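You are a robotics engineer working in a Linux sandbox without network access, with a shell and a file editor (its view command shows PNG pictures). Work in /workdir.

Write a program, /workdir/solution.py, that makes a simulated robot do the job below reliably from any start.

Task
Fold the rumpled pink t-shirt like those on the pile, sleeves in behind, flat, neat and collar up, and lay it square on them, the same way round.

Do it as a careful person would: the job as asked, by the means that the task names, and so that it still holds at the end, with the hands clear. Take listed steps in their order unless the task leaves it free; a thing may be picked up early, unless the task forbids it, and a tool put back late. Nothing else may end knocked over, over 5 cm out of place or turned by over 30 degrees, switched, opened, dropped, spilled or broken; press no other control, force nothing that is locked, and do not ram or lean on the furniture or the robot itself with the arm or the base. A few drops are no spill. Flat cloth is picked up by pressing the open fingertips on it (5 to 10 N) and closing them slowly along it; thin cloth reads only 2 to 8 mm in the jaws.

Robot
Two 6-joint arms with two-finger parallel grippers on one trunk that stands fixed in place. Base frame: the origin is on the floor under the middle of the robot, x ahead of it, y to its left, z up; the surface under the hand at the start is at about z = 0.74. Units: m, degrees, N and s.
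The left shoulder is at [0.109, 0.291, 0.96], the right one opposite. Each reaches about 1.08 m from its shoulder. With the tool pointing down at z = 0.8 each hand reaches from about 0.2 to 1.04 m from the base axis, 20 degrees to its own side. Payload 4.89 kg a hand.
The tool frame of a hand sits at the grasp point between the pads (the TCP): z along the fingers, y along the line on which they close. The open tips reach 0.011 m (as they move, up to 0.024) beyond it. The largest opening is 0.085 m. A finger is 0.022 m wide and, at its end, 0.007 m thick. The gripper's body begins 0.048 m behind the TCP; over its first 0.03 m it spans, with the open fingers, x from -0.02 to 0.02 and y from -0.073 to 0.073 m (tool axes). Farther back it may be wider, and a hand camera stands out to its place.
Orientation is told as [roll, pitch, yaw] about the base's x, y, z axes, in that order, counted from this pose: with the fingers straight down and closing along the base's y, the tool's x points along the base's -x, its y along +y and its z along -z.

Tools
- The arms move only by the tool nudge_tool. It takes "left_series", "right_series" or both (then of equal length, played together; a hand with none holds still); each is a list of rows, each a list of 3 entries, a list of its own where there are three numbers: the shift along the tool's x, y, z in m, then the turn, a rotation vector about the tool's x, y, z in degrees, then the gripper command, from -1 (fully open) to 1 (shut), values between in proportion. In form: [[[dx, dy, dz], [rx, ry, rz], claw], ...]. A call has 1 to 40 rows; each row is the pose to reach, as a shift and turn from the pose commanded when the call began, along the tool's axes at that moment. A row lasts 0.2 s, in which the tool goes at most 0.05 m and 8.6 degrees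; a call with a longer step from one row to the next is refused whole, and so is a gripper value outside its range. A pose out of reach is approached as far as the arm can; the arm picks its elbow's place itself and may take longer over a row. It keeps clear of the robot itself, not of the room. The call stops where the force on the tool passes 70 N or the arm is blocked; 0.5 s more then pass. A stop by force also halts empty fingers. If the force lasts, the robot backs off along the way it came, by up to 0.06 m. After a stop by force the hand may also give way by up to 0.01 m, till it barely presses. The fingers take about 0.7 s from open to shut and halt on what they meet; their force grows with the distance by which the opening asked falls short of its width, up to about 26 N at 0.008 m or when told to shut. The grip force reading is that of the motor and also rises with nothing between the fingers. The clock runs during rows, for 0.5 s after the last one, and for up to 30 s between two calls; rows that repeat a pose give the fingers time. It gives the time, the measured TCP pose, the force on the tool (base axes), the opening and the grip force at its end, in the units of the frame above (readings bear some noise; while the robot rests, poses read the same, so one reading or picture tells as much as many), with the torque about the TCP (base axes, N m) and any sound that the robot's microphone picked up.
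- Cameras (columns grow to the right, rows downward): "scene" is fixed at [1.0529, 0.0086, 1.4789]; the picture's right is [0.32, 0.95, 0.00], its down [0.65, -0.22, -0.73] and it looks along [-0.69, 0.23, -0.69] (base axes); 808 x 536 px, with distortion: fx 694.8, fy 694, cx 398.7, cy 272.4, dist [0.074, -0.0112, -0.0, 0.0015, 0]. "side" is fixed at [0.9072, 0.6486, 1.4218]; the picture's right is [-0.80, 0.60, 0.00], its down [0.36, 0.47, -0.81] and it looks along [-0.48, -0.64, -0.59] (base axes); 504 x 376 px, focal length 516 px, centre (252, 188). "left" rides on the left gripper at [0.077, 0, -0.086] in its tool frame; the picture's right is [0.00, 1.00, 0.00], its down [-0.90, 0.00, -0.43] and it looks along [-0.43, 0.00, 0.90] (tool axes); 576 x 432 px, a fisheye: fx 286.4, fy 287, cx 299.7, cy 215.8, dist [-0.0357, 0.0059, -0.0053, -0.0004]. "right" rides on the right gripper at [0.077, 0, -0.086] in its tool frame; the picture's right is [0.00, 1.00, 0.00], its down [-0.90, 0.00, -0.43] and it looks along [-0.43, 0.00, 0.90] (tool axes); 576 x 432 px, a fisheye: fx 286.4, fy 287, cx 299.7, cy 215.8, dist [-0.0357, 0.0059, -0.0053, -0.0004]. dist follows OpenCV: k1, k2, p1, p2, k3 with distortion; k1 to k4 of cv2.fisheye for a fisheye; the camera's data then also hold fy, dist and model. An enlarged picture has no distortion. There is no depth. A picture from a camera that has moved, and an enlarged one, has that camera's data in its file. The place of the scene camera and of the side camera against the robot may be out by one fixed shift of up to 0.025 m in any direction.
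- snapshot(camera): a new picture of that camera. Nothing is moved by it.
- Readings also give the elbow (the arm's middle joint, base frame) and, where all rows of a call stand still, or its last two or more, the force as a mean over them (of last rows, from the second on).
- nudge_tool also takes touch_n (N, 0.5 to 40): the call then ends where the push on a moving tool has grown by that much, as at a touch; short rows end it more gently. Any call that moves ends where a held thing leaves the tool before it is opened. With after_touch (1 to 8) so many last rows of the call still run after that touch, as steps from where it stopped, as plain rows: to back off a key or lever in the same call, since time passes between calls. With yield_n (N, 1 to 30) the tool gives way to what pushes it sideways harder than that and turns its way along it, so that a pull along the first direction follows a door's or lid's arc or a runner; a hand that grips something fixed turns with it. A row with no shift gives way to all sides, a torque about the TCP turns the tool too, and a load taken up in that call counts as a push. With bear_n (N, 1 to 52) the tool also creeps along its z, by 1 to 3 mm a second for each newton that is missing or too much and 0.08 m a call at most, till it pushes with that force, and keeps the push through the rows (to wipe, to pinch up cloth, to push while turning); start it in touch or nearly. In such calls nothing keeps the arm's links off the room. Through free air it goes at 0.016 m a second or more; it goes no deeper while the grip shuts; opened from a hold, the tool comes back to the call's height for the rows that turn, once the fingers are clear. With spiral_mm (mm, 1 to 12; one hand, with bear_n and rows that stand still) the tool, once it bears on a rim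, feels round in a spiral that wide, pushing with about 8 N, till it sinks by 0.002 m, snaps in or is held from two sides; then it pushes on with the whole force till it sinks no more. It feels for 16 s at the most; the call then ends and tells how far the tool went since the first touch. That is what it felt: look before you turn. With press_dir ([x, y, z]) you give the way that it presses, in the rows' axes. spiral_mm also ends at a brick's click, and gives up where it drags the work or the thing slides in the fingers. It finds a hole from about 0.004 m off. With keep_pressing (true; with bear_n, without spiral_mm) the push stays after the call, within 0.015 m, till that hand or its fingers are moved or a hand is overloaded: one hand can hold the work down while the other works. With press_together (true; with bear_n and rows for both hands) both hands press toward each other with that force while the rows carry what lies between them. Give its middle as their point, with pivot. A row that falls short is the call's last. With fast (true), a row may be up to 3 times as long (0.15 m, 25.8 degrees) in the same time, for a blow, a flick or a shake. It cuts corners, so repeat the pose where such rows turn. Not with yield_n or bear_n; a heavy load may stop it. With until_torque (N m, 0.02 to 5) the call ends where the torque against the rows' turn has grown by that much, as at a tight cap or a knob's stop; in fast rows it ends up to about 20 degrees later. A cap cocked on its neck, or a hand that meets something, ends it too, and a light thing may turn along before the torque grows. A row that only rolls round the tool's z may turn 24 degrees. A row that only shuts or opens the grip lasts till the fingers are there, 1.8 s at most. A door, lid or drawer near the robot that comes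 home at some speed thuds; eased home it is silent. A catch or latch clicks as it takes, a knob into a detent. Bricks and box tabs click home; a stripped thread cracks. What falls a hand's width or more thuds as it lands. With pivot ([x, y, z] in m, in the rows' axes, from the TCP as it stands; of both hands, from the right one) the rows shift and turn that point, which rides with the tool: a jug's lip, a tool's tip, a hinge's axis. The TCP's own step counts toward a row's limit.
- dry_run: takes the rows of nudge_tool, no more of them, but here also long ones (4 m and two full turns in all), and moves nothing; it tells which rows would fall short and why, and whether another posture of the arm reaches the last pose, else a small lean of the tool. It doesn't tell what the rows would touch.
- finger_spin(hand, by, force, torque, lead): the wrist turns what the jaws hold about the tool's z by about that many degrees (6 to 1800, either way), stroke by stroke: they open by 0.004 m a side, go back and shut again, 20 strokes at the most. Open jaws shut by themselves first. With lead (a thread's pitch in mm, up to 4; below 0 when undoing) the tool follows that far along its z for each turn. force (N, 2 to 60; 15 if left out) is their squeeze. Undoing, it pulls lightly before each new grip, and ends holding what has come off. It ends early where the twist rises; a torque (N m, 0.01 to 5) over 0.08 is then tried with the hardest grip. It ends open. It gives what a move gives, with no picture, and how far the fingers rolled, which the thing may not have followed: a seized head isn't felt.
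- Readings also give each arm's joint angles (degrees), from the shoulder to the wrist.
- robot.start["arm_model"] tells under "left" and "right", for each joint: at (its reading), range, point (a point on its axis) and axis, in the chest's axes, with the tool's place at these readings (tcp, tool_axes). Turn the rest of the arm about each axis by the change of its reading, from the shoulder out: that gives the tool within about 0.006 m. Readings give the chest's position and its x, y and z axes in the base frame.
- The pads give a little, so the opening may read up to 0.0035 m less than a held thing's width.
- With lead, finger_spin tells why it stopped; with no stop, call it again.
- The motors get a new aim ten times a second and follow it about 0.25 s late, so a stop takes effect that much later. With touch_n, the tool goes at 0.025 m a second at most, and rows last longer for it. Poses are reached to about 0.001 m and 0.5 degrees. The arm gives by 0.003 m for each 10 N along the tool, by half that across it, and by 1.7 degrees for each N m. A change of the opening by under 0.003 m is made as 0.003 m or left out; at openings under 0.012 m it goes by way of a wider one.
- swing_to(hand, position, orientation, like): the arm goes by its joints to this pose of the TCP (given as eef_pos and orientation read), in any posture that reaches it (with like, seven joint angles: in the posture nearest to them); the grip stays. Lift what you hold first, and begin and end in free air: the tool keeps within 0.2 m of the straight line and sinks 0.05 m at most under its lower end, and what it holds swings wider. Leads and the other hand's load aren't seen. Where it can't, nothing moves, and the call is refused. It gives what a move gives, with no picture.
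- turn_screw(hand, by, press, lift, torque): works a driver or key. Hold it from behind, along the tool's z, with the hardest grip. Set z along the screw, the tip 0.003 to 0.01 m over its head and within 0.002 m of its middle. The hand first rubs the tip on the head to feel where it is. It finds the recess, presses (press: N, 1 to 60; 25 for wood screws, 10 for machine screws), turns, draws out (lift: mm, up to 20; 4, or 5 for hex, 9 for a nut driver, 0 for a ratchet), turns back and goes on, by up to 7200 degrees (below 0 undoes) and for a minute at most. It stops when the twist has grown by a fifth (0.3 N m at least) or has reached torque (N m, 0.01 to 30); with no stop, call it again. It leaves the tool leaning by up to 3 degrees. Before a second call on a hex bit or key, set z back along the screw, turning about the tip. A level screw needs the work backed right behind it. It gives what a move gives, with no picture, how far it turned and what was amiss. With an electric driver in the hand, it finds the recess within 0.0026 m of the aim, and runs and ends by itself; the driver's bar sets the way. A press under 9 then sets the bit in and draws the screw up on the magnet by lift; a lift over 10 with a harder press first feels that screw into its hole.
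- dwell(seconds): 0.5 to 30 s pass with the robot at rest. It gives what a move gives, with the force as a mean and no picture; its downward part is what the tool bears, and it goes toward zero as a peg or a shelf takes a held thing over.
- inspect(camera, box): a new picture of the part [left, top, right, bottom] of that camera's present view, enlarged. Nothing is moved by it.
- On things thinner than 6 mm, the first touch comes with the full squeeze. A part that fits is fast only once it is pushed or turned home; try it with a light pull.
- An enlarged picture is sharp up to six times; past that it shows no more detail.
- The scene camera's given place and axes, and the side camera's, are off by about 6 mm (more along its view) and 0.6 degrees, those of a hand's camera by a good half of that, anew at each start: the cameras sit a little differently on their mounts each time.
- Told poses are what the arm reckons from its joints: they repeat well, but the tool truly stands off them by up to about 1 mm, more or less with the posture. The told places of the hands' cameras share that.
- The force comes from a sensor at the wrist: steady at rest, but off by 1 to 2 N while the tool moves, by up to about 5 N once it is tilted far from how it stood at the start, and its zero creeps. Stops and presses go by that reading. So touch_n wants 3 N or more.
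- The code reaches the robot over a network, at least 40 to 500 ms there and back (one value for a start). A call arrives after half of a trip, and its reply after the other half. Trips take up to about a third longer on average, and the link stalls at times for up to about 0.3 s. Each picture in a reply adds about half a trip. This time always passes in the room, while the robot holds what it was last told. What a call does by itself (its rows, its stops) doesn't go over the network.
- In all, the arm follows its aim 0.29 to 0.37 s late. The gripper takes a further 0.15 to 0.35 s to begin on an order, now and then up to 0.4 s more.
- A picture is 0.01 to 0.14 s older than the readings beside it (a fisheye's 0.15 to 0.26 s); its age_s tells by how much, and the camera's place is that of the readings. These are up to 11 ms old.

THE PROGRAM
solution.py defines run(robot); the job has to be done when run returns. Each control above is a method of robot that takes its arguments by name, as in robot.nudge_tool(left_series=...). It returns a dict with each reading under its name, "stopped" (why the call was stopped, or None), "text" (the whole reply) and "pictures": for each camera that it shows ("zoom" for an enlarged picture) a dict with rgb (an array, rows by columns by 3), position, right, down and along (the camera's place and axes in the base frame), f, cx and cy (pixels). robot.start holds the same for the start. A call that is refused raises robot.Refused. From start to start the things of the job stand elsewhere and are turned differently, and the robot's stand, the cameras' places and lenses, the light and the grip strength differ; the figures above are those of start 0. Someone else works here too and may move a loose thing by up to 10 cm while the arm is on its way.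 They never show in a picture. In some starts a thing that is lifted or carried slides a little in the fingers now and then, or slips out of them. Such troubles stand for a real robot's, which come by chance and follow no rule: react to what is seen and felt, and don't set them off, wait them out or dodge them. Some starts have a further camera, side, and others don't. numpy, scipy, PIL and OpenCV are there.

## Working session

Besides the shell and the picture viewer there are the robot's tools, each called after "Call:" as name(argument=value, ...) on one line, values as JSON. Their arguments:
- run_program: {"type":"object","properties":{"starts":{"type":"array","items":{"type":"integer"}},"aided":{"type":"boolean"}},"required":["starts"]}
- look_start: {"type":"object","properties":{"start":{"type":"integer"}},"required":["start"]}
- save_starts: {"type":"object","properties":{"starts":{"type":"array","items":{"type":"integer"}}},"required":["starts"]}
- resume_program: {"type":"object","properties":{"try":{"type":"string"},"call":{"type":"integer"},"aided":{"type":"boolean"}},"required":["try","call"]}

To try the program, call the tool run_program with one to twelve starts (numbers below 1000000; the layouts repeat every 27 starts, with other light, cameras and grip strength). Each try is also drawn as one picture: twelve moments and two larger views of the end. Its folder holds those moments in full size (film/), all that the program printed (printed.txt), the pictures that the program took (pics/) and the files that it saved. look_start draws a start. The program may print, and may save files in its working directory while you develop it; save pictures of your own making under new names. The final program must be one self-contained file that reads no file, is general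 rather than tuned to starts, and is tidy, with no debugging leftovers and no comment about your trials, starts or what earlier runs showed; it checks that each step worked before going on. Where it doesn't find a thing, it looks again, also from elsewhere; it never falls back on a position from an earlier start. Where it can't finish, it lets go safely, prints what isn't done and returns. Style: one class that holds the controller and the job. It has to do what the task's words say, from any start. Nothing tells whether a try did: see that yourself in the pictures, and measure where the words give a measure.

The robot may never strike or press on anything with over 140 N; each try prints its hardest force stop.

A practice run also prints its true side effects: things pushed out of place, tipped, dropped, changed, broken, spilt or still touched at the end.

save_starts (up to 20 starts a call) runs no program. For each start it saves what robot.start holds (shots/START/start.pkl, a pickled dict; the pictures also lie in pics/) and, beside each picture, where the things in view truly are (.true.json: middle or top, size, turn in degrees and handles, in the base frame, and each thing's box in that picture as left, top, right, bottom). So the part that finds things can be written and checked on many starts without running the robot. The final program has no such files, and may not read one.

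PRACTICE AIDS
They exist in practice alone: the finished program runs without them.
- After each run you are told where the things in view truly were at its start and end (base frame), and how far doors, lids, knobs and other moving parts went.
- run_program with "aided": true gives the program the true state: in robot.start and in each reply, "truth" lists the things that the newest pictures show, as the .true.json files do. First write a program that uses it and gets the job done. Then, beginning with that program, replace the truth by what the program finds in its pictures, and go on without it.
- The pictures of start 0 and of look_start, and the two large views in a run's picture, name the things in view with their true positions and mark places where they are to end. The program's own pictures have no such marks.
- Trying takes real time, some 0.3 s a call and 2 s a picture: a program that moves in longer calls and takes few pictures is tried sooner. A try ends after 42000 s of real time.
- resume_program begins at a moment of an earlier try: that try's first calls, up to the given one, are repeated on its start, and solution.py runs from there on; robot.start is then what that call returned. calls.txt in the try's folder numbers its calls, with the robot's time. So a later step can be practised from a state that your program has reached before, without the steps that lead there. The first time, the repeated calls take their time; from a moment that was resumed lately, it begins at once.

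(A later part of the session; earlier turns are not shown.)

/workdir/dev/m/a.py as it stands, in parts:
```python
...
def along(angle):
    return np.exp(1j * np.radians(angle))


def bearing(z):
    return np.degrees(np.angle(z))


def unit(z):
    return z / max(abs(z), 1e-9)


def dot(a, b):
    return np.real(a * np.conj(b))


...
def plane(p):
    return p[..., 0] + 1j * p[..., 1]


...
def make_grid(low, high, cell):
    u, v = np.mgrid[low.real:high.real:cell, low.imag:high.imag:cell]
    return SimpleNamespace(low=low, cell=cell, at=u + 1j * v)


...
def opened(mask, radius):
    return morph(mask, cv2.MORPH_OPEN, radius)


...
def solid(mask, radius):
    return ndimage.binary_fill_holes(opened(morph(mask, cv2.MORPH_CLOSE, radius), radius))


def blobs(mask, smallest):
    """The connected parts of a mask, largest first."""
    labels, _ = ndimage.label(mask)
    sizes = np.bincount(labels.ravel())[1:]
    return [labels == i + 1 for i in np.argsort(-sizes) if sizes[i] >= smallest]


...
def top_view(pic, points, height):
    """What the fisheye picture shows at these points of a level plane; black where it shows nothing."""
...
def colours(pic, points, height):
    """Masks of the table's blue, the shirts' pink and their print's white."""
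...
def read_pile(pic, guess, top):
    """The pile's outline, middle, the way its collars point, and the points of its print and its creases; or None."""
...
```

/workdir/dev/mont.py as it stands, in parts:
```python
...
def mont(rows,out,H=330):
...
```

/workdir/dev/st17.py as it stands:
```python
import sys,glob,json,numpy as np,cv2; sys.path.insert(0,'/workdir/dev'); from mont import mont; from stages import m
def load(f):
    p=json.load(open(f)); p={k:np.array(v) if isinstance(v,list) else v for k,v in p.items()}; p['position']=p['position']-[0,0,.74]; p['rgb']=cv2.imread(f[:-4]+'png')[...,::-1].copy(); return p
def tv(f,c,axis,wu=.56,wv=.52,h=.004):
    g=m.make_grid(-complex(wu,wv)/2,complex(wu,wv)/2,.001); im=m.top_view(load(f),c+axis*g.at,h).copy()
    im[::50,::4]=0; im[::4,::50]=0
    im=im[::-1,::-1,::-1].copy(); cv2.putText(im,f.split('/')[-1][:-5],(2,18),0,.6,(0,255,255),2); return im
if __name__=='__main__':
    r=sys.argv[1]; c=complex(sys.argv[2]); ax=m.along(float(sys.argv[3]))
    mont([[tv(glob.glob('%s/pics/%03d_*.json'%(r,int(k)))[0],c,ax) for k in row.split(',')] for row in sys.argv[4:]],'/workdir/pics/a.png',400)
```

View /workdir/pics/a.png

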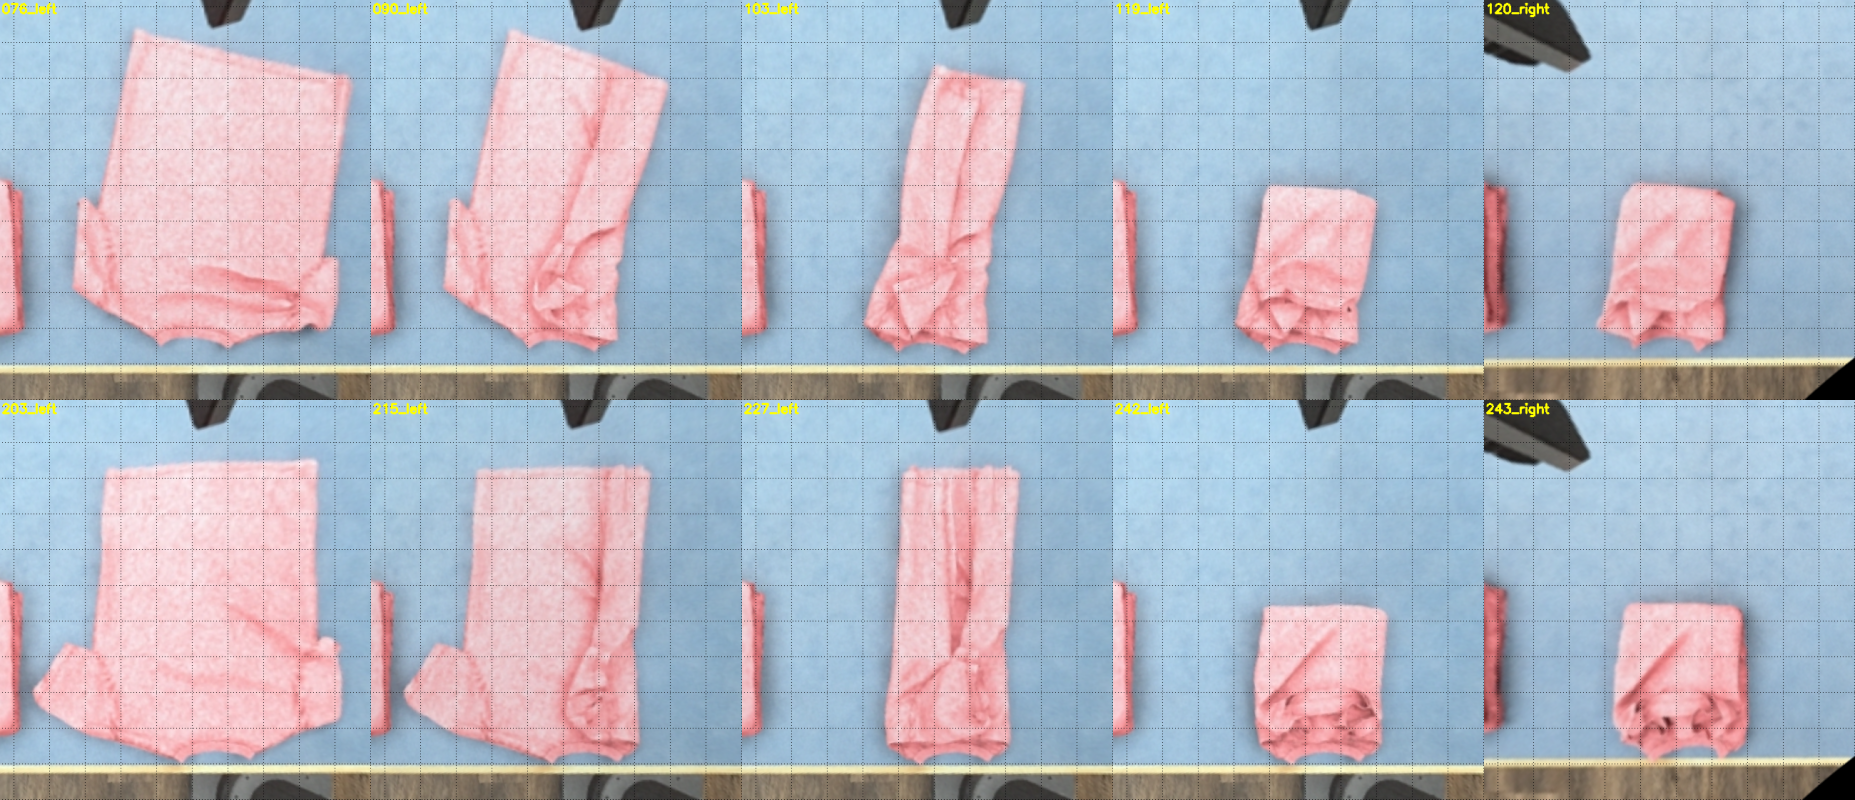

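```bash
cd /workdir; export OMP_NUM_THREADS=1 OPENBLAS_NUM_THREADS=1; python3 dev/fin3.py runs/016_* 2>&1 | while read n r; do echo $((n%27)) $n $r; done; for d in runs/01[1-5]_*; do n=${d##*start}; if [ $((n%27)) = 16 ]; then echo $d; ls $d | tr '\n' ' ' | cut -c1-900; echo; grep -n "SHAPE\|lift_packet\|put_on_pile\|pinch" $d/log.txt | tail -12 | cut -c1-230; fi; done
```

```text
16 238669 beyond far/left/near/right [21, -9, 1, 17] print shift (22-18j)
11 299765 beyond far/left/near/right [0, 2, 3, 5] print shift (6+11j)
2 380081 beyond far/left/near/right [4, -2, -5, 13] print shift (1-12j)
25 430432 beyond far/left/near/right [23, 10, 8, 1] print shift (36+17j)
25 430432 beyond far/left/near/right [12, -6, 0, 2] print shift (21+7j)
14 438197 beyond far/left/near/right [-8, 16, 12, 0] print shift (-16+1j)
21 469470 beyond far/left/near/right [9, -2, -2, 9] print shift (11-4j)
3 492996 beyond far/left/near/right [5, -1, 9, 2] print shift (15+4j)
5 504824 beyond far/left/near/right [4, -8, 8, 8] print shift (11-7j)
15 690648 beyond far/left/near/right [-4, -10, 7, 14] print shift (-6+1j)
22 7150 beyond far/left/near/right [10, 4, 4, 8] print shift (16-3j)
12 746535 beyond far/left/near/right [8, -9, 3, 7] print shift (12-2j)
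26 896642 beyond far/left/near/right [8, -8, 2, 2] print shift (9-8j)
runs/011_start16
calls.txt film film.png k00_lay_flat.jpg k00_lay_flat.pkl k01_tip.jpg k01_tip.pkl k02_tip.jpg k02_tip.pkl k03_lay_flat.jpg k03_lay_flat.pkl k04_lay_flat.jpg k04_lay_flat.pkl k05_tip.jpg k05_tip.pkl k06_tip.jpg k06_tip.pkl k07_lay_flat.jpg k07_lay_flat.pkl k08_lay_flat.jpg k08_lay_flat.pkl k09_lift_by_hem.jpg k09_lift_by_hem.pkl k10_lay_flat.jpg k10_lay_flat.pkl k11_fold_sides.jpg k11_fold_sides.pkl k12_fold_sides.jpg k12_fold_sides.pkl k13_pile.jpg k13_pile.pkl k14_put_on_pile.jpg k14_put_on_pile.pkl k15_pile.jpg k15_pile.pkl log.txt pics printed.txt s03_052_spread.jpg s03_055_spread.jpg s03_060_spread.jpg s04_078_spread.jpg s04_081_spread.jpg s04_086_spread.jpg s07_127_spread.jpg s07_131_spread.jpg s07_135_spread.jpg s08_151_spread.jpg s08_154_spread.jpg s08_159_spread.jpg s09_176_spread.jpg s09_180_spread.jpg s09_184_spread.jpg s10_198_spread.jpg s10_201_spread.jpg s10_206_spread.jpg s

127:put_on_pile/find_pile  t=259.4 r=7392 n=6 | 0.192 0.611 0.318 15 -5 0 F0 w85.3 | 0.097 0.205 0.083 69 9 -23 F0 w26.0 dev[0, 0, 0, 0] room 0.020#24  
130:put_on_pile/touch_down t=261.5 r=7401 n=4 | 0.154 0.633 0.079 42 0 0 F1 w50.5 | 0.097 0.205 0.083 69 9 -23 F0 w26.0 dev[0, 0, 0, 0] room 0.056#16  
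131:put_on_pile/touch_down t=265.0 r=7414 n=14 | 0.154 0.633 0.037 42 0 0 F4 w50.5 | 0.097 0.205 0.083 69 9 -23 F0 w26.0 dev[0, 0, 0, 0] room 0.030#10 off 0.012 touch
132:put_on_pile/touch_down t=266.5 r=7423 n=3 | 0.153 0.633 0.249 42 0 0 F0 w50.5 | 0.097 0.205 0.083 69 8 -23 F-0 w26.0 dev[0, 0, 0, 0] room 0.056#16  
134:put_on_pile/look       t=269.2 r=7432 n=5 | 0.172 0.481 0.447 15 -4 0 F0 w85.3 | 0.336 0.127 0.444 31 -6 0 F1 w85.3 dev[0, 0, 0, 0] room 0.021#0  
135:  keep k14_put_on_pile 0.24 [[0.095, 0.323, 0.042], [0.133, 0.216, 0.018], [0.129, 0.307, 0.005], [0.194, 0.264, 0.027], [0.059, 0.272, 0.002]]
138:put_on_pile/pinch      t=273.1 r=7477 n=6 | 0.262 0.330 0.030 89 0 10 F1 w56.1 | 0.263 0.210 0.031 88 25 10 F1 w56.4 dev[0, 0, 0, 0] room 0.016#24  
139:put_on_pile/pinch      t=276.9 r=7601 n=9 | 0.236 0.331 0.005 89 0 10 F10 w6.8 | 0.232 0.212 0.001 89 25 10 F4 w5.6 dev[0, 0, 0, 0] room 0.017#24 off 0.004 
140:run/put_on_pile        t=279.5 r=7680 n=9 | 0.057 0.336 0.215 89 0 0 F-0 w6.8 | 0.054 0.217 0.219 89 25 0 F-0 w5.6 dev[0, 0, 0, 0] room 0.018#24 off 0.004 
142:run/put_on_pile        t=285.5 r=7840 n=15 | 0.259 0.704 0.243 96 3 -8 F0 w6.8 | 0.270 0.587 0.243 96 26 -3 F0 w5.6 dev[0, 0, 9, 2] room 0.010#0  
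143:run/put_on_pile        t=290.2 r=8010 n=12 | 0.069 0.685 0.050 96 0 -30 F3 w6.8 | 0.083 0.566 0.049 96 25 -30 F1 w5.6 dev[0, 0, 5, 0] room 0.010#0  
144:put_on_pile/release    t=293.3 r=8087 n=5 | 0.026 0.680 0.120 96 0 -30 F0 w33.5 | 0.039 0.562 0.117 96 25 -30 F1 w34.4 dev[0, 0, 0, 0] room 0.019#24  
runs/012_start16
calls.txt film film.png k00_lay_flat.jpg k00_lay_flat.pkl k01_tip.jpg k01_tip.pkl k02_tip.jpg k02_tip.pkl k03_lay_flat.jpg k03_lay_flat.pkl k04_lay_flat.jpg k04_lay_flat.pkl k05_lay_flat.jpg k05_lay_flat.pkl k06_lay_flat.jpg k06_lay_flat.pkl k07_lay_flat.jpg k07_lay_flat.pkl k08_lift_by_hem.jpg k08_lift_by_hem.pkl log.txt pics printed.txt s03_055_spread.jpg s03_058_spread.jpg s03_063_spread.jpg s04_080_spread.jpg s04_083_spread.jpg s04_088_spread.jpg s05_106_spread.jpg s05_108_spread.jpg s05_113_spread.jpg s06_132_spread.jpg s06_134_spread.jpg s06_140_spread.jpg s07_159_spread.jpg s07_163_spread.jpg s07_168_spread.jpg s08_186_spread.jpg s08_189_spread.jpg s08_194_spread.jpg s09_211_spread.jpg s09_214_spread.jpg s09_218_spread.jpg solution.py 

39:take_edge/pinch        t=73.9 r=1721 n=7 | 0.063 0.497 0.030 62 0 0 F1 w41.8 | 0.279 0.321 0.029 116 0 0 F1 w41.5 dev[0, 0, 0, 0] room 0.023#0  
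40:take_edge/pinch        t=76.6 r=1809 n=9 | 0.063 0.498 0.004 62 0 0 F11 w4.3 | 0.280 0.321 0.002 116 0 0 F3 w2.5 dev[0, 0, 0, 0] room 0.011#11 off 0.004 
51:take_edge/pinch        t=100.6 r=2366 n=6 | 0.308 0.358 0.030 -19 0 0 F1 w41.8 | 0.398 0.244 0.030 103 0 0 F1 w42.5 dev[0, 0, 0, 0] room 0.024#0  
52:take_edge/pinch        t=103.3 r=2431 n=9 | 0.310 0.358 0.005 -19 0 0 F10 w2.8 | 0.396 0.245 0.002 103 0 0 F4 w3.7 dev[0, 0, 0, 0] room 0.033#24 off 0.005 
63:take_edge/pinch        t=125.6 r=2837 n=7 | 0.457 0.307 0.031 -43 15 1 F0 w42.5 | 0.411 0.112 0.030 21 0 0 F1 w41.8 dev[2, 0, 1, 0] room 0.009#0  
64:take_edge/pinch        t=128.2 r=2901 n=9 | 0.456 0.308 0.002 -43 15 2 F5 w2.8 | 0.412 0.112 0.001 21 0 1 F5 w2.5 dev[0, 0, 0, 0] room 0.010#0  
75:take_edge/pinch        t=152.8 r=3405 n=6 | 0.296 0.475 0.029 -27 -2 0 F1 w41.5 | 0.435 0.242 0.029 90 0 0 F1 w41.5 dev[0, 0, 0, 0] room 0.010#9  
76:take_edge/pinch        t=155.5 r=3484 n=9 | 0.297 0.476 0.002 -27 -2 1 F4 w2.8 | 0.435 0.244 0.002 90 0 0 F3 w3.1 dev[0, 0, 0, 0] room 0.009#9  
87:take_edge/pinch        t=179.3 r=3936 n=6 | 0.408 0.398 0.030 -49 5 1 F1 w41.5 | 0.413 0.103 0.030 48 0 0 F0 w42.5 dev[2, 0, 2, 0] room 0.009#0  
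88:take_edge/pinch        t=182.0 r=3996 n=9 | 0.408 0.397 0.002 -49 5 1 F5 w2.5 | 0.414 0.104 0.002 49 0 0 F5 w1.9 dev[0, 0, 0, 0] room 0.011#0  
97:take_edge/pinch        t=204.6 r=4385 n=8 | 0.329 0.450 0.029 -44 10 0 F0 w42.5 | 0.037 0.448 0.029 48 16 1 F0 w42.5 dev[1, 1, 1, 2] room 0.004#24  
98:take_edge/pinch        t=207.3 r=4436 n=9 | 0.331 0.449 0.001 -44 10 0 F4 w2.5 | 0.037 0.449 0.001 48 16 1 F3 w2.8 dev[0, 0, 0, 0] room 0.008#24  
runs/013_start16
calls.txt film film.png k00_lay_flat.jpg k00_lay_flat.pkl k01_tip.jpg k01_tip.pkl k02_tip.jpg k02_tip.pkl k03_lay_flat.jpg k03_lay_flat.pkl k04_lay_flat.jpg k04_lay_flat.pkl k05_lift_by_hem.jpg k05_lift_by_hem.pkl k06_lay_flat.jpg k06_lay_flat.pkl k07_lay_flat.jpg k07_lay_flat.pkl k08_crease.jpg k08_crease.pkl k09_fold_side.jpg k09_fold_side.pkl k10_crease.jpg k10_crease.pkl k11_fold_side.jpg k11_fold_side.pkl k12_pile.jpg k12_pile.pkl k13_put_on_pile.jpg k13_put_on_pile.pkl k14_pile.jpg k14_pile.pkl k15_pile.jpg k15_pile.pkl log.txt pics printed.txt s01_033_string_out.jpg s02_045_string_out.jpg s03_054_spread.jpg s03_057_spread.jpg s03_062_spread.jpg s04_077_spread.jpg s04_080_spread.jpg s04_085_spread.jpg s05_101_spread.jpg s05_105_spread.jpg s05_109_spread.jpg s06_125_spread.jpg s06_129_spread.jpg s06_134_spread.jpg s07_152_spread.jpg s07_155_spread.jpg s07_160_spread.jpg s08_177_fold

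118:put_on_pile/touch_down t=228.7 r=5035 n=4 | 0.154 0.637 0.078 42 0 0 F1 w49.9 | 0.069 0.194 0.093 73 11 -27 F-1 w26.0 dev[0, 0, 0, 0] room 0.048#10  
119:put_on_pile/touch_down t=232.0 r=5042 n=14 | 0.154 0.637 0.041 42 0 0 F1 w49.9 | 0.069 0.194 0.093 73 11 -27 F-0 w26.0 dev[0, 0, 0, 0] room 0.015#11 off 0.016 touch
120:put_on_pile/touch_down t=233.4 r=5047 n=3 | 0.154 0.637 0.251 42 0 0 F-0 w49.9 | 0.069 0.194 0.093 73 11 -27 F0 w26.0 dev[0, 0, 0, 0] room 0.052#16  
123:  keep k13_put_on_pile 0.26 [[0.054, 0.273, 0.032], [0.056, 0.24, 0.02], [0.088, 0.311, 0.005], [0.132, 0.208, 0.012], [0.028, 0.253, 0.002]]
126:lift_packet/pinch      t=239.6 r=5068 n=7 | 0.226 0.332 0.029 94 4 15 F0 w56.4 | 0.236 0.198 0.030 93 31 15 F1 w56.1 dev[0, 0, 0, 0] room 0.013#24  
127:lift_packet/pinch      t=243.2 r=5190 n=9 | 0.200 0.330 0.005 93 4 15 F9 w7.7 | 0.206 0.198 0.002 93 31 15 F5 w7.1 dev[0, 0, 0, 0] room 0.013#24 off 0.005 
128:ut_on_pile/lift_packet t=245.8 r=5293 n=8 | 0.091 0.323 0.258 93 5 0 F0 w7.1 | 0.098 0.191 0.260 93 30 0 F0 w6.8 dev[0, 0, 0, 0] room 0.012#24  
130:attempt/put_on_pile    t=251.0 r=5456 n=15 | 0.258 0.708 0.235 93 5 -23 F1 w6.8 | 0.263 0.574 0.238 93 31 -23 F0 w6.8 dev[0, 0, 1, 0] room 0.011#24  
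131:attempt/put_on_pile    t=255.0 r=5602 n=12 | 0.083 0.696 0.071 95 7 -46 F1 w6.8 | 0.090 0.564 0.070 95 31 -45 F-0 w6.5 dev[0, 0, 4, 4] room 0.006#10  
132:put_on_pile/release    t=257.3 r=5689 n=5 | 0.036 0.694 0.140 94 6 -46 F1 w33.5 | 0.044 0.561 0.140 96 32 -45 F-0 w34.4 dev[0, 0, 1, 1] room 0.009#24  
138:SHAPE laid (0 4 13) (119 -83 -17) (105 92 14) (-97 80 30) (-91 -85 32) top 42
144:SHAPE patted (0 4 10) (121 -82 -17) (106 91 13) (-103 81 18) (-98 -86 20) top 32
runs/014_start135016
calls.txt film film.png k00_lay_flat.jpg k00_lay_flat.pkl k01_tip.jpg k01_tip.pkl k02_tip.jpg k02_tip.pkl k03_lay_flat.jpg k03_lay_flat.pkl k04_lay_flat.jpg k04_lay_flat.pkl k05_lay_flat.jpg k05_lay_flat.pkl k06_lift_by_hem.jpg k06_lift_by_hem.pkl k07_lay_flat.jpg k07_lay_flat.pkl k08_lay_flat.jpg k08_lay_flat.pkl k09_lay_flat.jpg k09_lay_flat.pkl k10_lay_flat.jpg k10_lay_flat.pkl k11_crease.jpg k11_crease.pkl k12_fold_side.jpg k12_fold_side.pkl k13_crease.jpg k13_crease.pkl k14_fold_side.jpg k14_fold_side.pkl k15_pile.jpg k15_pile.pkl k16_pile.jpg k16_pile.pkl k17_put_on_pile.jpg k17_put_on_pile.pkl k18_pile.jpg k18_pile.pkl log.txt pics printed.txt s01_029_string_out.jpg s02_039_string_out.jpg s03_047_spread.jpg s03_050_spread.jpg s03_054_spread.jpg s04_068_spread.jpg s04_072_spread.jpg s04_076_spread.jpg s05_092_spread.jpg s05_094_spread.jpg s05_099_spread.jpg s06_114_spread.jpg s06_1

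125:fold_side/pinch        t=214.6 r=5606 n=9 | 0.128 0.080 0.003 -7 0 0 F7 w2.0 | 0.418 0.122 0.002 -2 0 0 F6 w2.3 dev[0, 0, 0, 0] room 0.049#17  
137:fold_side/pinch        t=230.1 r=5852 n=10 | 0.112 0.480 0.030 22 0 0 F0 w38.3 | 0.428 0.413 0.033 178 0 0 F-0 w38.0 dev[0, 0, 0, 0] room 0.029#11  
138:fold_side/pinch        t=232.6 r=5903 n=9 | 0.121 0.463 0.002 21 0 0 F5 w2.0 | 0.426 0.395 0.002 178 0 -1 F5 w2.3 dev[0, 0, 0, 0] room 0.012#11  
150:fold_half/pinch        t=248.9 r=6213 n=7 | 0.440 0.329 0.031 -42 15 -4 F-1 w46.5 | 0.419 0.189 0.030 43 0 5 F-1 w46.5 dev[2, 0, 1, 0] room 0.009#0  
151:fold_half/pinch        t=252.0 r=6291 n=9 | 0.426 0.313 0.003 -42 15 -4 F4 w3.6 | 0.404 0.209 0.003 43 0 5 F4 w4.0 dev[0, 0, 0, 0] room 0.010#0  
165:  keep k17_put_on_pile None 
168:lift_packet/pinch      t=274.1 r=6567 n=6 | 0.211 0.331 0.031 90 2 15 F0 w55.4 | 0.213 0.204 0.031 90 31 15 F-2 w56.4 dev[0, 0, 0, 0] room 0.012#24  
169:lift_packet/pinch      t=277.1 r=6666 n=9 | 0.185 0.335 0.005 90 2 15 F8 w7.6 | 0.184 0.206 0.001 90 32 15 F1 w14.9 dev[0, 0, 0, 0] room 0.012#24 off 0.005 
170:ut_on_pile/lift_packet t=280.3 r=6784 n=8 | 0.073 0.334 0.259 90 3 0 F-0 w7.3 | 0.075 0.208 0.260 89 31 0 F-2 w6.9 dev[0, 0, 1, 1] room 0.010#24 off 0.004 
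172:attempt/put_on_pile    t=284.1 r=6910 n=15 | 0.258 0.704 0.240 91 4 -22 F0 w7.3 | 0.262 0.577 0.239 93 31 -22 F-2 w6.3 dev[0, 0, 1, 1] room 0.011#24  
173:attempt/put_on_pile    t=287.4 r=7043 n=12 | 0.079 0.697 0.067 93 5 -46 F-0 w6.9 | 0.083 0.570 0.069 94 32 -45 F-2 w6.3 dev[0, 0, 2, 3] room 0.007#10  
174:put_on_pile/release    t=290.1 r=7114 n=5 | 0.033 0.695 0.137 92 5 -46 F-1 w34.0 | 0.037 0.568 0.138 95 32 -45 F-2 w34.3 dev[0, 0, 1, 1] room 0.008#24  
```

```bash
cd /workdir; python3 - <<'E'
import glob,json
for n in range(27):
    T=[t for f in glob.glob('shots/%d/pics/*.true.json'%n) for t in json.load(open(f))['things'] if t['name'].startswith('folded') and t['centre'][2]>.76][0]
    print(n,T['centre'],T.get('turn_deg',T.get('turn')), {k:v for k,v in T.items() if 'turn' in k or 'yaw' in k})
E
```

```text
0 [0.6, 0.517, 0.771] None {'yaw': -88.0}
1 [0.668, 0.578, 0.771] None {'yaw': -78.0}
2 [0.725, 0.391, 0.771] None {'yaw': -94.0}
3 [0.459, 0.304, 0.771] None {'yaw': -105.0}
4 [0.67, 0.176, 0.771] None {'yaw': -92.0}
5 [0.381, 0.322, 0.771] None {'yaw': -89.0}
6 [0.624, 0.359, 0.771] None {'yaw': -81.0}
7 [0.628, 0.336, 0.771] None {'yaw': -88.0}
8 [0.62, 0.515, 0.771] None {'yaw': -88.0}
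9 [0.477, 0.326, 0.771] None {'yaw': -85.0}
10 [0.728, 0.432, 0.771] None {'yaw': -89.0}
11 [0.405, 0.195, 0.771] None {'yaw': -75.0}
12 [0.615, 0.458, 0.771] None {'yaw': -75.0}
13 [0.665, 0.411, 0.771] None {'yaw': -90.0}
14 [0.758, 0.369, 0.771] None {'yaw': -91.0}
15 [0.742, 0.463, 0.771] None {'yaw': -95.0}
16 [0.817, 0.256, 0.771] None {'yaw': -130.0}
17 [0.657, 0.19, 0.771] None {'yaw': -96.0}
18 [0.425, 0.221, 0.771] None {'yaw': -84.0}
19 [0.652, 0.492, 0.771] None {'yaw': -87.0}
20 [0.632, 0.52, 0.771] None {'yaw': -94.0}
21 [0.728, 0.44, 0.771] None {'yaw': -84.0}
22 [0.346, 0.346, 0.771] None {'yaw': -90.0}
23 [0.66, 0.525, 0.771] None {'yaw': -91.0}
24 [0.596, 0.478, 0.771] None {'yaw': -82.0}
25 [0.435, 0.382, 0.771] None {'yaw': -91.0}
26 [0.621, 0.46, 0.771] None {'yaw': -86.0}
```

```bash
cd /workdir; cat > dev/roll.py <<'E'
import sys,glob,json,numpy as np,cv2; sys.path.insert(0,'/workdir/dev'); from mont import mont; from stages import m
from st17 import load
ims=[]
for r in sys.argv[1:]:
    n=int(r.split('start')[1]); T=[t for f in glob.glob('shots/%d/pics/*.true.json'%(n%27)) for t in json.load(open(f))['things'] if t['name'].startswith('folded') and t['centre'][2]>.76][0]; pc=complex(*T['centre'][:2])
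    F=sorted(glob.glob(r+'/pics/*_left.json'))[1:]; A=[load(f) for f in F]
    J=[i for i,p in enumerate(A) if abs(p['position'][2]-.42)<.03]; P=[A[j] for j in J]
    I=[i for i in range(1,len(P)-1) if m.dot(m.plane(P[i]['right']),m.plane(P[i-1]['right']))<-.2 and m.dot(m.plane(P[i]['right']),m.plane(P[i+1]['right']))<-.2]
    for i in I:
        b=m.read_pile(P[i-1],pc,.042); t=m.read_pile(P[i],pc,.042); a=m.read_pile(P[i+1],pc,.068)
        err=(b.middle-t.middle)/(1-m.unit(m.plane(P[i]['right']))/m.unit(m.plane(P[i-1]['right'])))
        fl=F[J[i]+1]; k=int(fl.split('/')[-1][:3]); fr=r+'/pics/%03d_right.json'%(k+1)
        L,R=load(fl),load(fr)
        ax=m.along(-45 if n%27==16 else 0)
        g=m.make_grid(-.25-.62j,.35-.13j,.001); at=pc+ax*g.at
        out=[]
        for p in (L,R):
            bl,pk,wh=m.colours(p,at,.004); mk=m.blobs(m.opened(m.solid((pk|wh)&~bl,2),6),1000)
            mk=max(mk,key=lambda x:(x&pk).sum()); z=g.at[mk]; out.append((z.real.min(),np.percentile(z.real,97)+.006,z.mean()))
        c=out[0][2]; g2=m.make_grid(c-.14-.13j,c+.14+.13j,.001); im=m.top_view(L,pc+ax*g2.at,.015)[::-1,::-1,::-1].copy()
        sh=(a.print.mean()-b.print.mean())/b.axis
        cv2.putText(im,'%d: %d'%(n,1000*sh.real),(2,14),0,.5,(0,255,255)); ims.append((sh.real,im))
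        f=lambda z:'%4d%+4dj'%(round(1000*z.real),round(1000*z.imag))
        print('%2d %6d shift'%(n%27,n),f(sh),'| err est',f(err/ax),'true',f((b.middle-pc)/ax),'| L-R',f(out[0][2]-out[1][2]),'len %d %d'%(1000*(out[0][1]-out[0][0]),1000*(out[1][1]-out[1][0])),'pile yaw',round(m.bearing(b.axis/ax)))
ims=[x[1] for x in sorted(ims,key=lambda x:x[0])]
mont([ims[i:i+7] for i in range(0,len(ims),7)],'/workdir/pics/a.png',280)
E
export OMP_NUM_THREADS=1 OPENBLAS_NUM_THREADS=1; python3 dev/roll.py runs/016_* runs/017_* | sort -k4 -n
```

```text
14 438197 shift  -16  +1j | err est   -3  -6j true   -5  -8j | L-R   -2 -27j len 234 231 pile yaw -1
 8 208988 shift   -8  +5j | err est   -4  +2j true   -7  +3j | L-R   -3  -7j len 213 213 pile yaw 0
14 397319 shift   -8  -4j | err est   -6  +3j true   -7  +5j | L-R   -8  -6j len 223 226 pile yaw -1
15 690648 shift   -6  +1j | err est   -4  +4j true   -5  +6j | L-R  -14 -12j len 227 240 pile yaw -6
 2 380081 shift    1 -12j | err est   -8  +0j true  -10  +0j | L-R   -4  -7j len 224 228 pile yaw -5
25 970567 shift    2  +3j | err est   -2  +0j true   -5  -2j | L-R    1  -8j len 217 217 pile yaw 0
18 932220 shift    4  +2j | err est   -4  +0j true   -6  +0j | L-R   -5 -13j len 222 217 pile yaw 5
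11 299765 shift    6 +11j | err est   -1  -5j true   -4  -5j | L-R   -4 -10j len 215 212 pile yaw 14
26 896642 shift    9  -8j | err est   -5  +1j true   -6  +1j | L-R   -8  -8j len 224 220 pile yaw 4
 1 407485 shift   10  +8j | err est    3  -3j true    1  -6j | L-R    1 -12j len 224 222 pile yaw 12
 5 504824 shift   11  -7j | err est    0  -4j true   -5  -4j | L-R    3 -12j len 215 220 pile yaw 1
21 469470 shift   11  -4j | err est   -2  -6j true   -5  -8j | L-R    5 -18j len 209 209 pile yaw 6
12 746535 shift   12  -2j | err est    0  -1j true   -3  -2j | L-R   -2 -13j len 218 218 pile yaw 15
 3 492996 shift   15  +4j | err est   -5  -1j true   -8  +0j | L-R   -6  -3j len 217 216 pile yaw -14
 4 386536 shift   16  +0j | err est   -3  -2j true   -6  -2j | L-R   -2  -7j len 219 216 pile yaw -2
 9  83871 shift   16  +8j | err est   -2  -2j true   -4  -4j | L-R   -1 -12j len 217 217 pile yaw 6
20 797114 shift   16  -3j | err est    4  +0j true    1  +0j | L-R    3  +1j len 221 230 pile yaw -4
22   7150 shift   16  -3j | err est   -3  -4j true   -6  -4j | L-R   -2  -7j len 219 214 pile yaw 0
10 952894 shift   17  +7j | err est    1  -3j true   -2  -2j | L-R    0 -10j len 218 216 pile yaw 0
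23 501278 shift   17  -9j | err est   -4  -2j true   -6  -2j | L-R    4 -14j len 217 221 pile yaw 0
 0 307746 shift   18  +4j | err est   -3  +0j true   -4  +0j | L-R   -1  -9j len 218 218 pile yaw 0
25 430432 shift   21  +7j | err est   -1  +1j true   -2  -1j | L-R   -2  -5j len 223 220 pile yaw -1
16 238669 shift   22 -18j | err est   -2  +0j true   -2  +2j | L-R    4 -13j len 218 214 pile yaw 5
25 430432 shift   36 +17j | err est    1  +1j true   -1  -1j | L-R    0 -10j len 228 222 pile yaw -1
16 260296 shift   40 -15j | err est   -3  -5j true    0  -1j | L-R   -7 -11j len 225 220 pile yaw 1
16 260296 shift   44  +3j | err est   -4  -5j true   -1  -2j | L-R   -3 -13j len 219 217 pile yaw 2
16 260296 shift   58  -6j | err est   -2  -5j true   -2  -5j | L-R   -4 -13j len 229 226 pile yaw 5
```

View /workdir/pics/a.png

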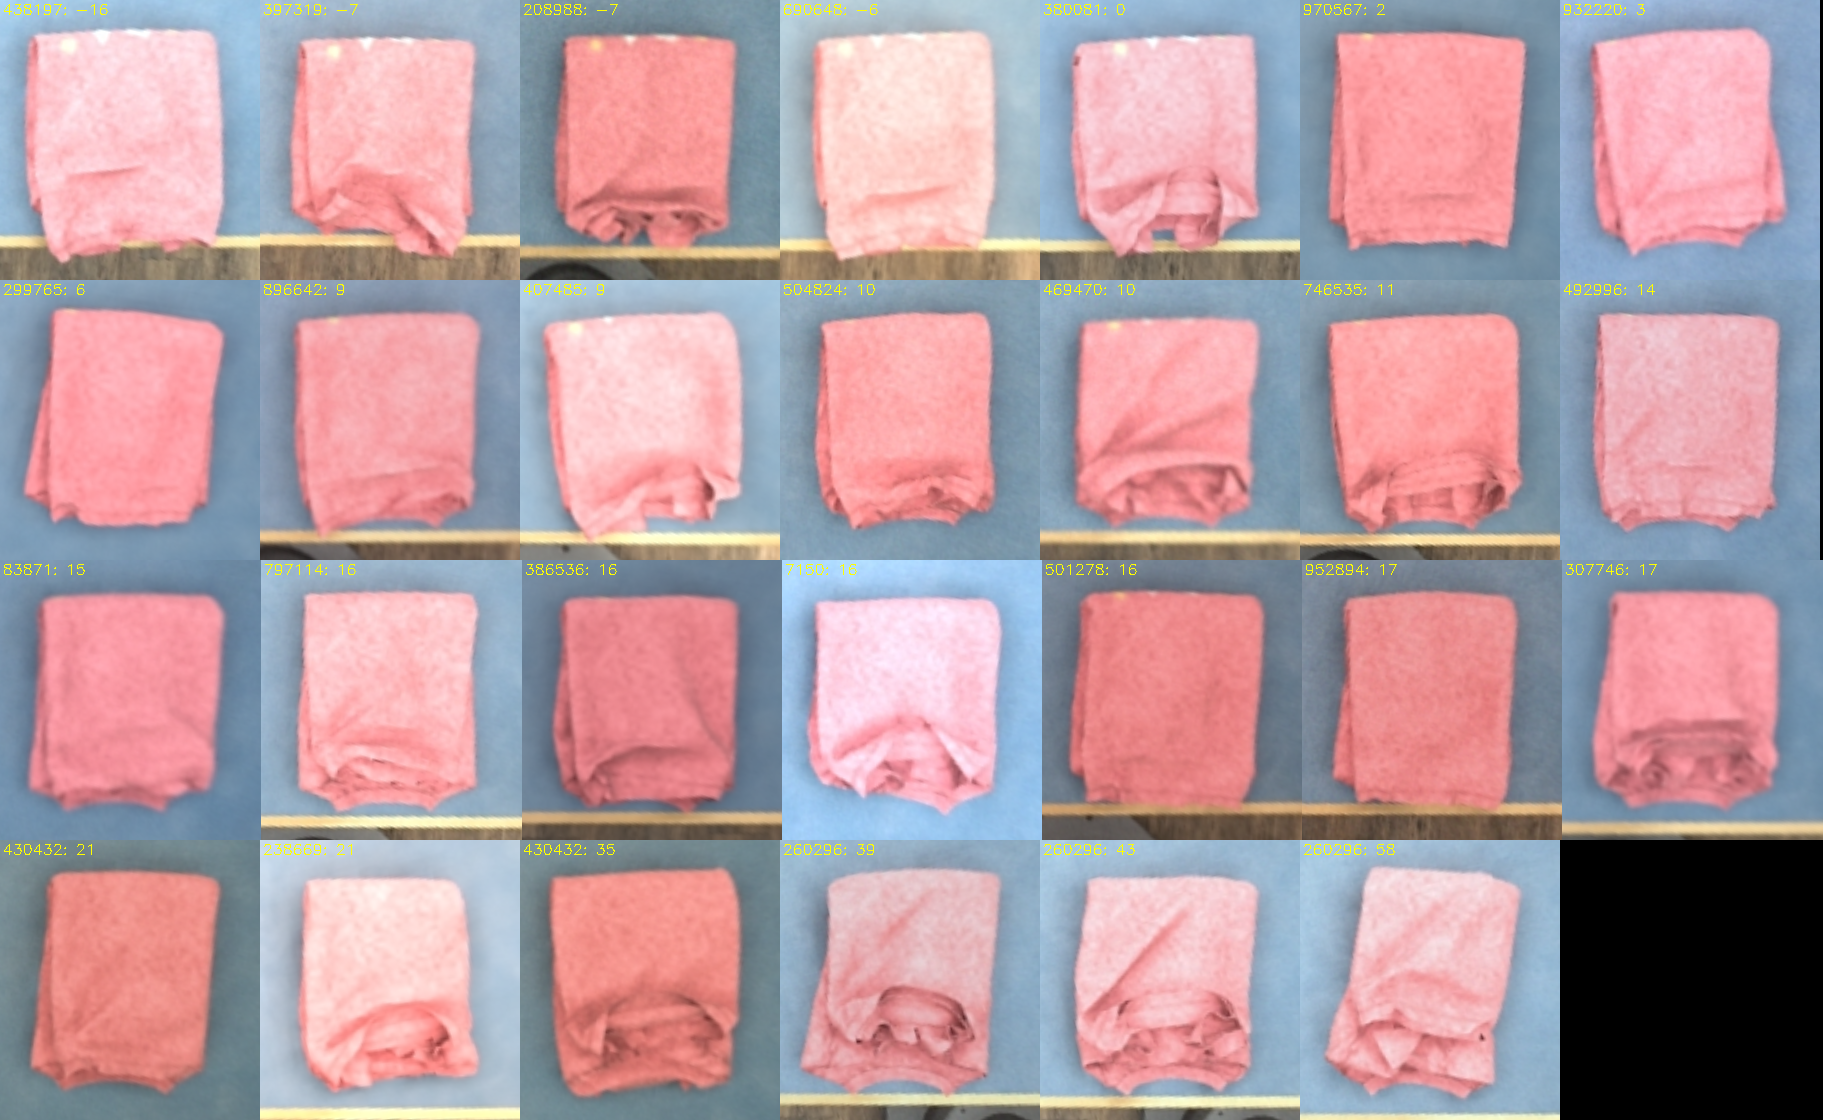

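```bash
cd /workdir; for d in runs/014_* runs/015_*; do n=${d##*start}; echo "$((n%27)) $n $(grep 'lift_packet/pinch' $d/log.txt | tail -1 | cut -d'|' -f2,3 | cut -c1-90) || $(grep 'put_on_pile  ' $d/log.txt | grep 'n=1[2-9]' | head -1 | cut -d'|' -f2,3 | cut -c1-85)"; done; ls runs/014_start135016/s1[78]* runs/013_start16/s1[4]*
```

```text
1 1081  0.190 0.264 0.003 90 0 15 F4 w5.5 | 0.216 0.059 0.454 8 1 0 F-0 w84.7 dev[0, 0, 0, 0] roo ||  0.265 0.719 0.234 99 0 -37 F-1 w5.3 | 0.216 0.059 0.454 8 1 0 F-0 w84.7 dev[0, 0, 0,
22 12172  0.391 0.392 0.005 90 4 15 F8 w6.4 | 0.390 0.259 0.002 90 31 15 F6 w5.6 dev[0, 0, 0, 0] ro ||  0.280 0.736 0.242 87 4 0 F-0 w6.4 | 0.272 0.602 0.244 87 30 0 F1 w5.6 dev[0, 0, 1, 0
16 135016  0.185 0.335 0.005 90 2 15 F8 w7.6 | 0.184 0.206 0.001 90 32 15 F1 w14.9 dev[0, 0, 0, 0] r ||  0.258 0.704 0.240 91 4 -22 F0 w7.3 | 0.262 0.577 0.239 93 31 -22 F-2 w6.3 dev[0, 0, 
4 2083  0.155 0.418 0.005 96 0 15 F7 w8.1 | 0.168 0.299 0.002 96 33 15 F3 w7.3 dev[0, 0, 0, 0] ro ||  0.293 0.762 0.251 84 3 -23 F-1 w7.5 | 0.285 0.641 0.253 87 32 -22 F-1 w6.8 dev[0, 0,
0 269973  0.187 0.319 0.004 88 0 15 F8 w8.0 | 0.182 0.200 0.001 88 34 15 F3 w7.6 dev[0, 0, 0, 0] ro ||  0.262 0.759 0.243 87 5 -26 F-0 w7.2 | 0.256 0.633 0.244 90 33 -47 F1 w5.5 dev[0, 0, 
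3 27003  0.306 0.309 0.005 86 1 15 F10 w7.6 | 0.297 0.188 0.004 86 33 15 F6 w6.0 dev[0, 0, 0, 0] r ||  0.294 0.648 0.248 74 2 0 F-0 w7.6 | 0.261 0.530 0.249 74 32 0 F-1 w5.6 dev[0, 0, 3, 
15 3336  0.179 0.319 0.005 91 -1 15 F7 w7.2 | 0.180 0.202 0.004 91 34 15 F7 w6.7 dev[0, 0, 0, 0] r ||  0.246 0.690 0.245 84 5 -53 F2 w6.7 | 0.231 0.570 0.243 94 39 -65 F-2 w6.0 dev[0, 3, 
8 540008  0.195 0.327 0.004 86 4 15 F6 w6.7 | 0.184 0.192 0.003 85 31 15 F6 w5.6 dev[0, 0, 0, 0] ro ||  0.278 0.760 0.241 91 6 -34 F1 w6.1 | 0.280 0.623 0.240 95 34 -55 F1 w5.1 dev[0, 0, 0
11 5411  0.325 0.373 0.005 94 5 15 F9 w7.6 | 0.333 0.234 0.004 93 31 15 F5 w6.0 dev[0, 0, 0, 0] ro ||  0.254 0.765 0.236 101 5 -15 F-1 w5.5 | 0.279 0.634 0.236 101 30 -15 F-2 w5.3 dev[0, 
5 63320  0.332 0.399 0.004 94 3 15 F6 w6.8 | 0.341 0.270 0.004 94 31 15 F8 w7.7 dev[0, 0, 0, 0] ro ||  0.258 0.755 0.236 87 4 -8 F0 w6.8 | 0.251 0.625 0.239 88 31 -8 F1 w7.1 dev[0, 0, 1, 
23 810050  0.189 0.329 0.004 92 3 15 F7 w6.7 | 0.195 0.197 0.004 92 31 15 F5 w6.1 dev[0, 0, 0, 0] ro ||  0.260 0.760 0.243 86 5 -49 F-1 w6.1 | 0.247 0.627 0.245 98 40 -64 F3 w5.2 dev[0, 3, 
18 9009  0.327 0.409 0.005 95 -1 15 F10 w8.2 | 0.335 0.294 0.002 95 34 15 F3 w7.1 dev[0, 0, 0, 0]  ||  0.286 0.754 0.243 90 2 -16 F-0 w6.8 | 0.289 0.639 0.244 94 33 -14 F-1 w7.1 dev[0, 0,
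7 13210  0.178 0.319 0.004 93 4 15 F6 w7.1 | 0.185 0.185 0.002 93 31 15 F6 w7.1 dev[0, 0, 0, 0] ro ||  0.297 0.674 0.239 87 5 -23 F0 w6.5 | 0.290 0.539 0.239 88 30 -23 F0 w6.8 dev[0, 0, 0
13 166684  0.186 0.320 0.005 93 5 15 F10 w7.2 | 0.191 0.179 0.001 93 30 15 F3 w8.4 dev[0, 0, 0, 0] r ||  0.292 0.702 0.250 87 5 -23 F-1 w6.5 | 0.287 0.560 0.248 87 30 -26 F0 w7.9 dev[0, 0, 
20 18704  0.186 0.317 0.004 96 3 15 F8 w8.4 | 0.199 0.189 0.002 95 31 15 F2 w7.2 dev[0, 0, 0, 0] ro ||  0.300 0.747 0.233 84 5 -33 F-0 w7.2 | 0.284 0.618 0.231 90 35 -53 F-3 w6.4 dev[0, 0,
6 220137  0.185 0.382 0.005 93 2 15 F9 w7.9 | 0.190 0.256 0.003 93 32 15 F6 w5.9 dev[0, 0, 0, 0] ro ||  0.282 0.758 0.236 92 4 -23 F2 w6.8 | 0.290 0.632 0.235 94 31 -22 F0 w5.5 dev[0, 0, 1
19 251551  0.192 0.337 0.005 89 5 15 F9 w6.7 | 0.189 0.194 0.003 89 30 15 F6 w6.7 dev[0, 0, 0, 0] ro ||  0.259 0.744 0.236 92 5 -35 F-0 w5.9 | 0.265 0.600 0.238 94 33 -56 F-0 w5.6 dev[0, 0,
12 38919  0.181 0.314 0.005 92 5 15 F9 w6.7 | 0.184 0.172 0.002 92 30 15 F2 w6.5 dev[0, 0, 0, 0] ro ||  0.270 0.718 0.244 95 5 -23 F-1 w6.5 | 0.283 0.576 0.244 94 31 -33 F-0 w6.0 dev[0, 0,
9 547623  0.281 0.344 0.004 95 4 15 F9 w5.6 | 0.292 0.208 0.003 95 31 15 F9 w5.9 dev[0, 0, 0, 0] ro ||  0.288 0.726 0.241 91 5 -22 F-0 w5.3 | 0.290 0.590 0.243 90 30 -23 F-0 w5.3 dev[0, 0,
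0 58617  0.178 0.324 0.003 94 3 15 F9 w7.3 | 0.184 0.195 0.001 94 32 15 F4 w7.6 dev[0, 0, 0, 0] ro ||  0.264 0.764 0.240 90 5 -30 F0 w6.9 | 0.264 0.635 0.240 92 33 -51 F-0 w6.9 dev[0, 0, 
10 772750  0.174 0.313 0.006 95 4 15 F9 w8.1 | 0.184 0.177 0.003 95 31 15 F3 w6.5 dev[0, 0, 0, 0] ro ||  0.306 0.673 0.248 88 5 -38 F1 w7.3 | 0.299 0.537 0.249 92 34 -62 F-2 w5.7 dev[0, 0, 
1 844966  0.181 0.281 0.004 91 0 15 F6 w5.2 | 0.201 0.056 0.456 8 2 0 F-0 w85.2 dev[0, 0, 0, 0] roo ||  0.278 0.719 0.247 101 0 -37 F-1 w4.8 | 0.201 0.056 0.456 8 2 0 F-0 w85.2 dev[0, 0, 0
24 923235  0.210 0.335 0.005 85 0 15 F13 w6.8 | 0.197 0.219 0.001 85 34 15 F3 w7.5 dev[0, 0, 0, 0] r ||  0.255 0.720 0.246 94 4 -20 F-0 w6.0 | 0.264 0.604 0.248 95 32 -40 F-3 w6.8 dev[0, 0,
17 958355  0.195 0.312 0.006 88 0 15 F9 w6.0 | 0.190 0.186 0.002 88 32 15 F5 w6.9 dev[0, 0, 0, 0] ro ||  0.279 0.665 0.243 80 3 -23 F-0 w5.5 | 0.261 0.540 0.243 82 31 -23 F1 w6.4 dev[0, 0, 
runs/013_start16/s14_245_lift_packet.jpg
runs/013_start16/s14_251_put_on_pile.jpg
runs/013_start16/s14_255_put_on_pile.jpg
runs/013_start16/s14_257_release.jpg
runs/014_start135016/s18_280_lift_packet.jpg
runs/014_start135016/s18_284_put_on_pile.jpg
runs/014_start135016/s18_287_put_on_pile.jpg
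runs/014_start135016/s18_290_release.jpg
```

```bash
cd /workdir; cat > dev/roll2.py <<'E'
import sys,glob,json,numpy as np,cv2; sys.path.insert(0,'/workdir/dev'); from mont import mont; from stages import m
from st17 import load
ims=[];rows=[]
for r in sys.argv[1:]:
    n=int(r.split('start')[1]); T=[t for f in glob.glob('shots/%d/pics/*.true.json'%(n%27)) for t in json.load(open(f))['things'] if t['name'].startswith('folded') and t['centre'][2]>.76][0]; pc=complex(*T['centre'][:2])
    F=sorted(glob.glob(r+'/pics/*_left.json'))[1:]; A=[load(f) for f in F]
    J=[i for i,p in enumerate(A) if abs(p['position'][2]-.42)<.03]; P=[A[j] for j in J]
    I=[i for i in range(1,len(P)-1) if m.dot(m.plane(P[i]['right']),m.plane(P[i-1]['right']))<-.2 and m.dot(m.plane(P[i]['right']),m.plane(P[i+1]['right']))<-.2]
    for i in I:
        b=m.read_pile(P[i-1],pc,.042); a=m.read_pile(P[i+1],pc,.068)
        ax=m.along(-45 if n%27==16 else 0)
        g=m.make_grid(-.25-.72j,.55-.13j,.001); at=pc+ax*g.at
        res=[]
        for fl in (F[J[i]-2],F[J[i]+1]):
            k=int(fl.split('/')[-1][:3]); L,R=load(fl),load(r+'/pics/%03d_right.json'%(k+1)); out=[]
            for p in (L,R):
                bl,pk,wh=m.colours(p,at,.004); mk=m.blobs(m.opened(m.solid(pk&~bl,2),4),1000)
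                mk=max(mk,key=lambda x:(x&pk).sum()); z=g.at[mk]
                mid=z[abs(z.imag-z[z.real>z.real.max()-.05].imag.mean())<.05]
                out.append((z.real.min(),np.percentile(mid.real,99)+.004,z.mean()))
            res.append((out,L))
        c=res[0][0][0][2]; g2=m.make_grid(c-.24-.12j,c+.24+.12j,.001); im=m.top_view(res[0][1],pc+ax*g2.at,.004)[::-1,::-1,::-1].copy()
        sh=(a.print.mean()-b.print.mean())/b.axis
        cv2.putText(im,'%d: %d'%(n,1000*sh.real),(2,14),0,.5,(0,255,255)); ims.append((sh.real,im))
        v=[1000*np.mean([o[k] for o in res[s][0]]).real for s in (0,1) for k in (0,1)]
        far=1000*(m.dot(a.ring,b.axis).max()-m.dot(b.ring,b.axis).max())
        print('%2d %6d shift %d far %d | strip %d  packet %d  hem-fold %d  collar moved %d'%(n%27,n,1000*sh.real,far,v[1]-v[0],v[3]-v[2],v[1]-v[3],v[2]-v[0])); rows.append((1000*sh.real,far,v[1]-v[0],v[3]-v[2],v[1]-v[3]))
np.save('/tmp/rows.npy',rows)
ims=[x[1] for x in sorted(ims,key=lambda x:x[0])]
mont([ims[i:i+9] for i in range(0,len(ims),9)],'/workdir/pics/a.png',400)
E
export OMP_NUM_THREADS=1 OPENBLAS_NUM_THREADS=1; python3 dev/roll2.py runs/016_* runs/017_* | sort -k4 -n; python3 -c "
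import numpy as np; r=np.load('/tmp/rows.npy'); print(np.round(np.corrcoef(r.T),2))"
```

```text
14 438197 shift -16 far -8 | strip 434  packet 233  hem-fold 232  collar moved -31
 8 208988 shift -7 far 0 | strip 436  packet 217  hem-fold 225  collar moved -6
14 397319 shift -7 far -1 | strip 436  packet 227  hem-fold 232  collar moved -23
15 690648 shift -6 far -4 | strip 435  packet 226  hem-fold 231  collar moved -22
 2 380081 shift 0 far 3 | strip 435  packet 227  hem-fold 225  collar moved -18
25 970567 shift 2 far 0 | strip 439  packet 221  hem-fold 219  collar moved -1
18 932220 shift 3 far 5 | strip 433  packet 225  hem-fold 213  collar moved -5
11 299765 shift 6 far 0 | strip 437  packet 217  hem-fold 219  collar moved 1
 1 407485 shift 9 far 10 | strip 437  packet 228  hem-fold 221  collar moved -12
26 896642 shift 9 far 7 | strip 432  packet 226  hem-fold 213  collar moved -6
 5 504824 shift 10 far 3 | strip 430  packet 221  hem-fold 207  collar moved 1
21 469470 shift 10 far 8 | strip 427  packet 212  hem-fold 214  collar moved 0
12 746535 shift 11 far 7 | strip 439  packet 222  hem-fold 216  collar moved 0
 3 492996 shift 14 far 5 | strip 427  packet 219  hem-fold 207  collar moved 0
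 9  83871 shift 15 far 11 | strip 426  packet 221  hem-fold 204  collar moved 0
 4 386536 shift 16 far 7 | strip 435  packet 220  hem-fold 215  collar moved -1
20 797114 shift 16 far 13 | strip 424  packet 225  hem-fold 198  collar moved 0
22   7150 shift 16 far 9 | strip 421  packet 217  hem-fold 203  collar moved 0
23 501278 shift 16 far 6 | strip 438  packet 223  hem-fold 220  collar moved -5
 0 307746 shift 17 far 14 | strip 418  packet 221  hem-fold 197  collar moved 0
10 952894 shift 17 far 5 | strip 429  packet 221  hem-fold 212  collar moved -4
16 238669 shift 21 far 20 | strip 430  packet 219  hem-fold 213  collar moved -1
25 430432 shift 21 far 11 | strip 436  packet 225  hem-fold 210  collar moved 0
25 430432 shift 35 far 23 | strip 413  packet 228  hem-fold 184  collar moved 0
16 260296 shift 39 far 22 | strip 413  packet 227  hem-fold 186  collar moved 0
16 260296 shift 43 far 20 | strip 415  packet 221  hem-fold 193  collar moved 0
16 260296 shift 58 far 35 | strip 393  packet 232  hem-fold 161  collar moved 0
[[ 1.    0.94 -0.82  0.09 -0.92]
 [ 0.94  1.   -0.83  0.14 -0.91]
 [-0.82 -0.83  1.   -0.22  0.93]
 [ 0.09  0.14 -0.22  1.   -0.15]
 [-0.92 -0.91  0.93 -0.15  1.  ]]
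```

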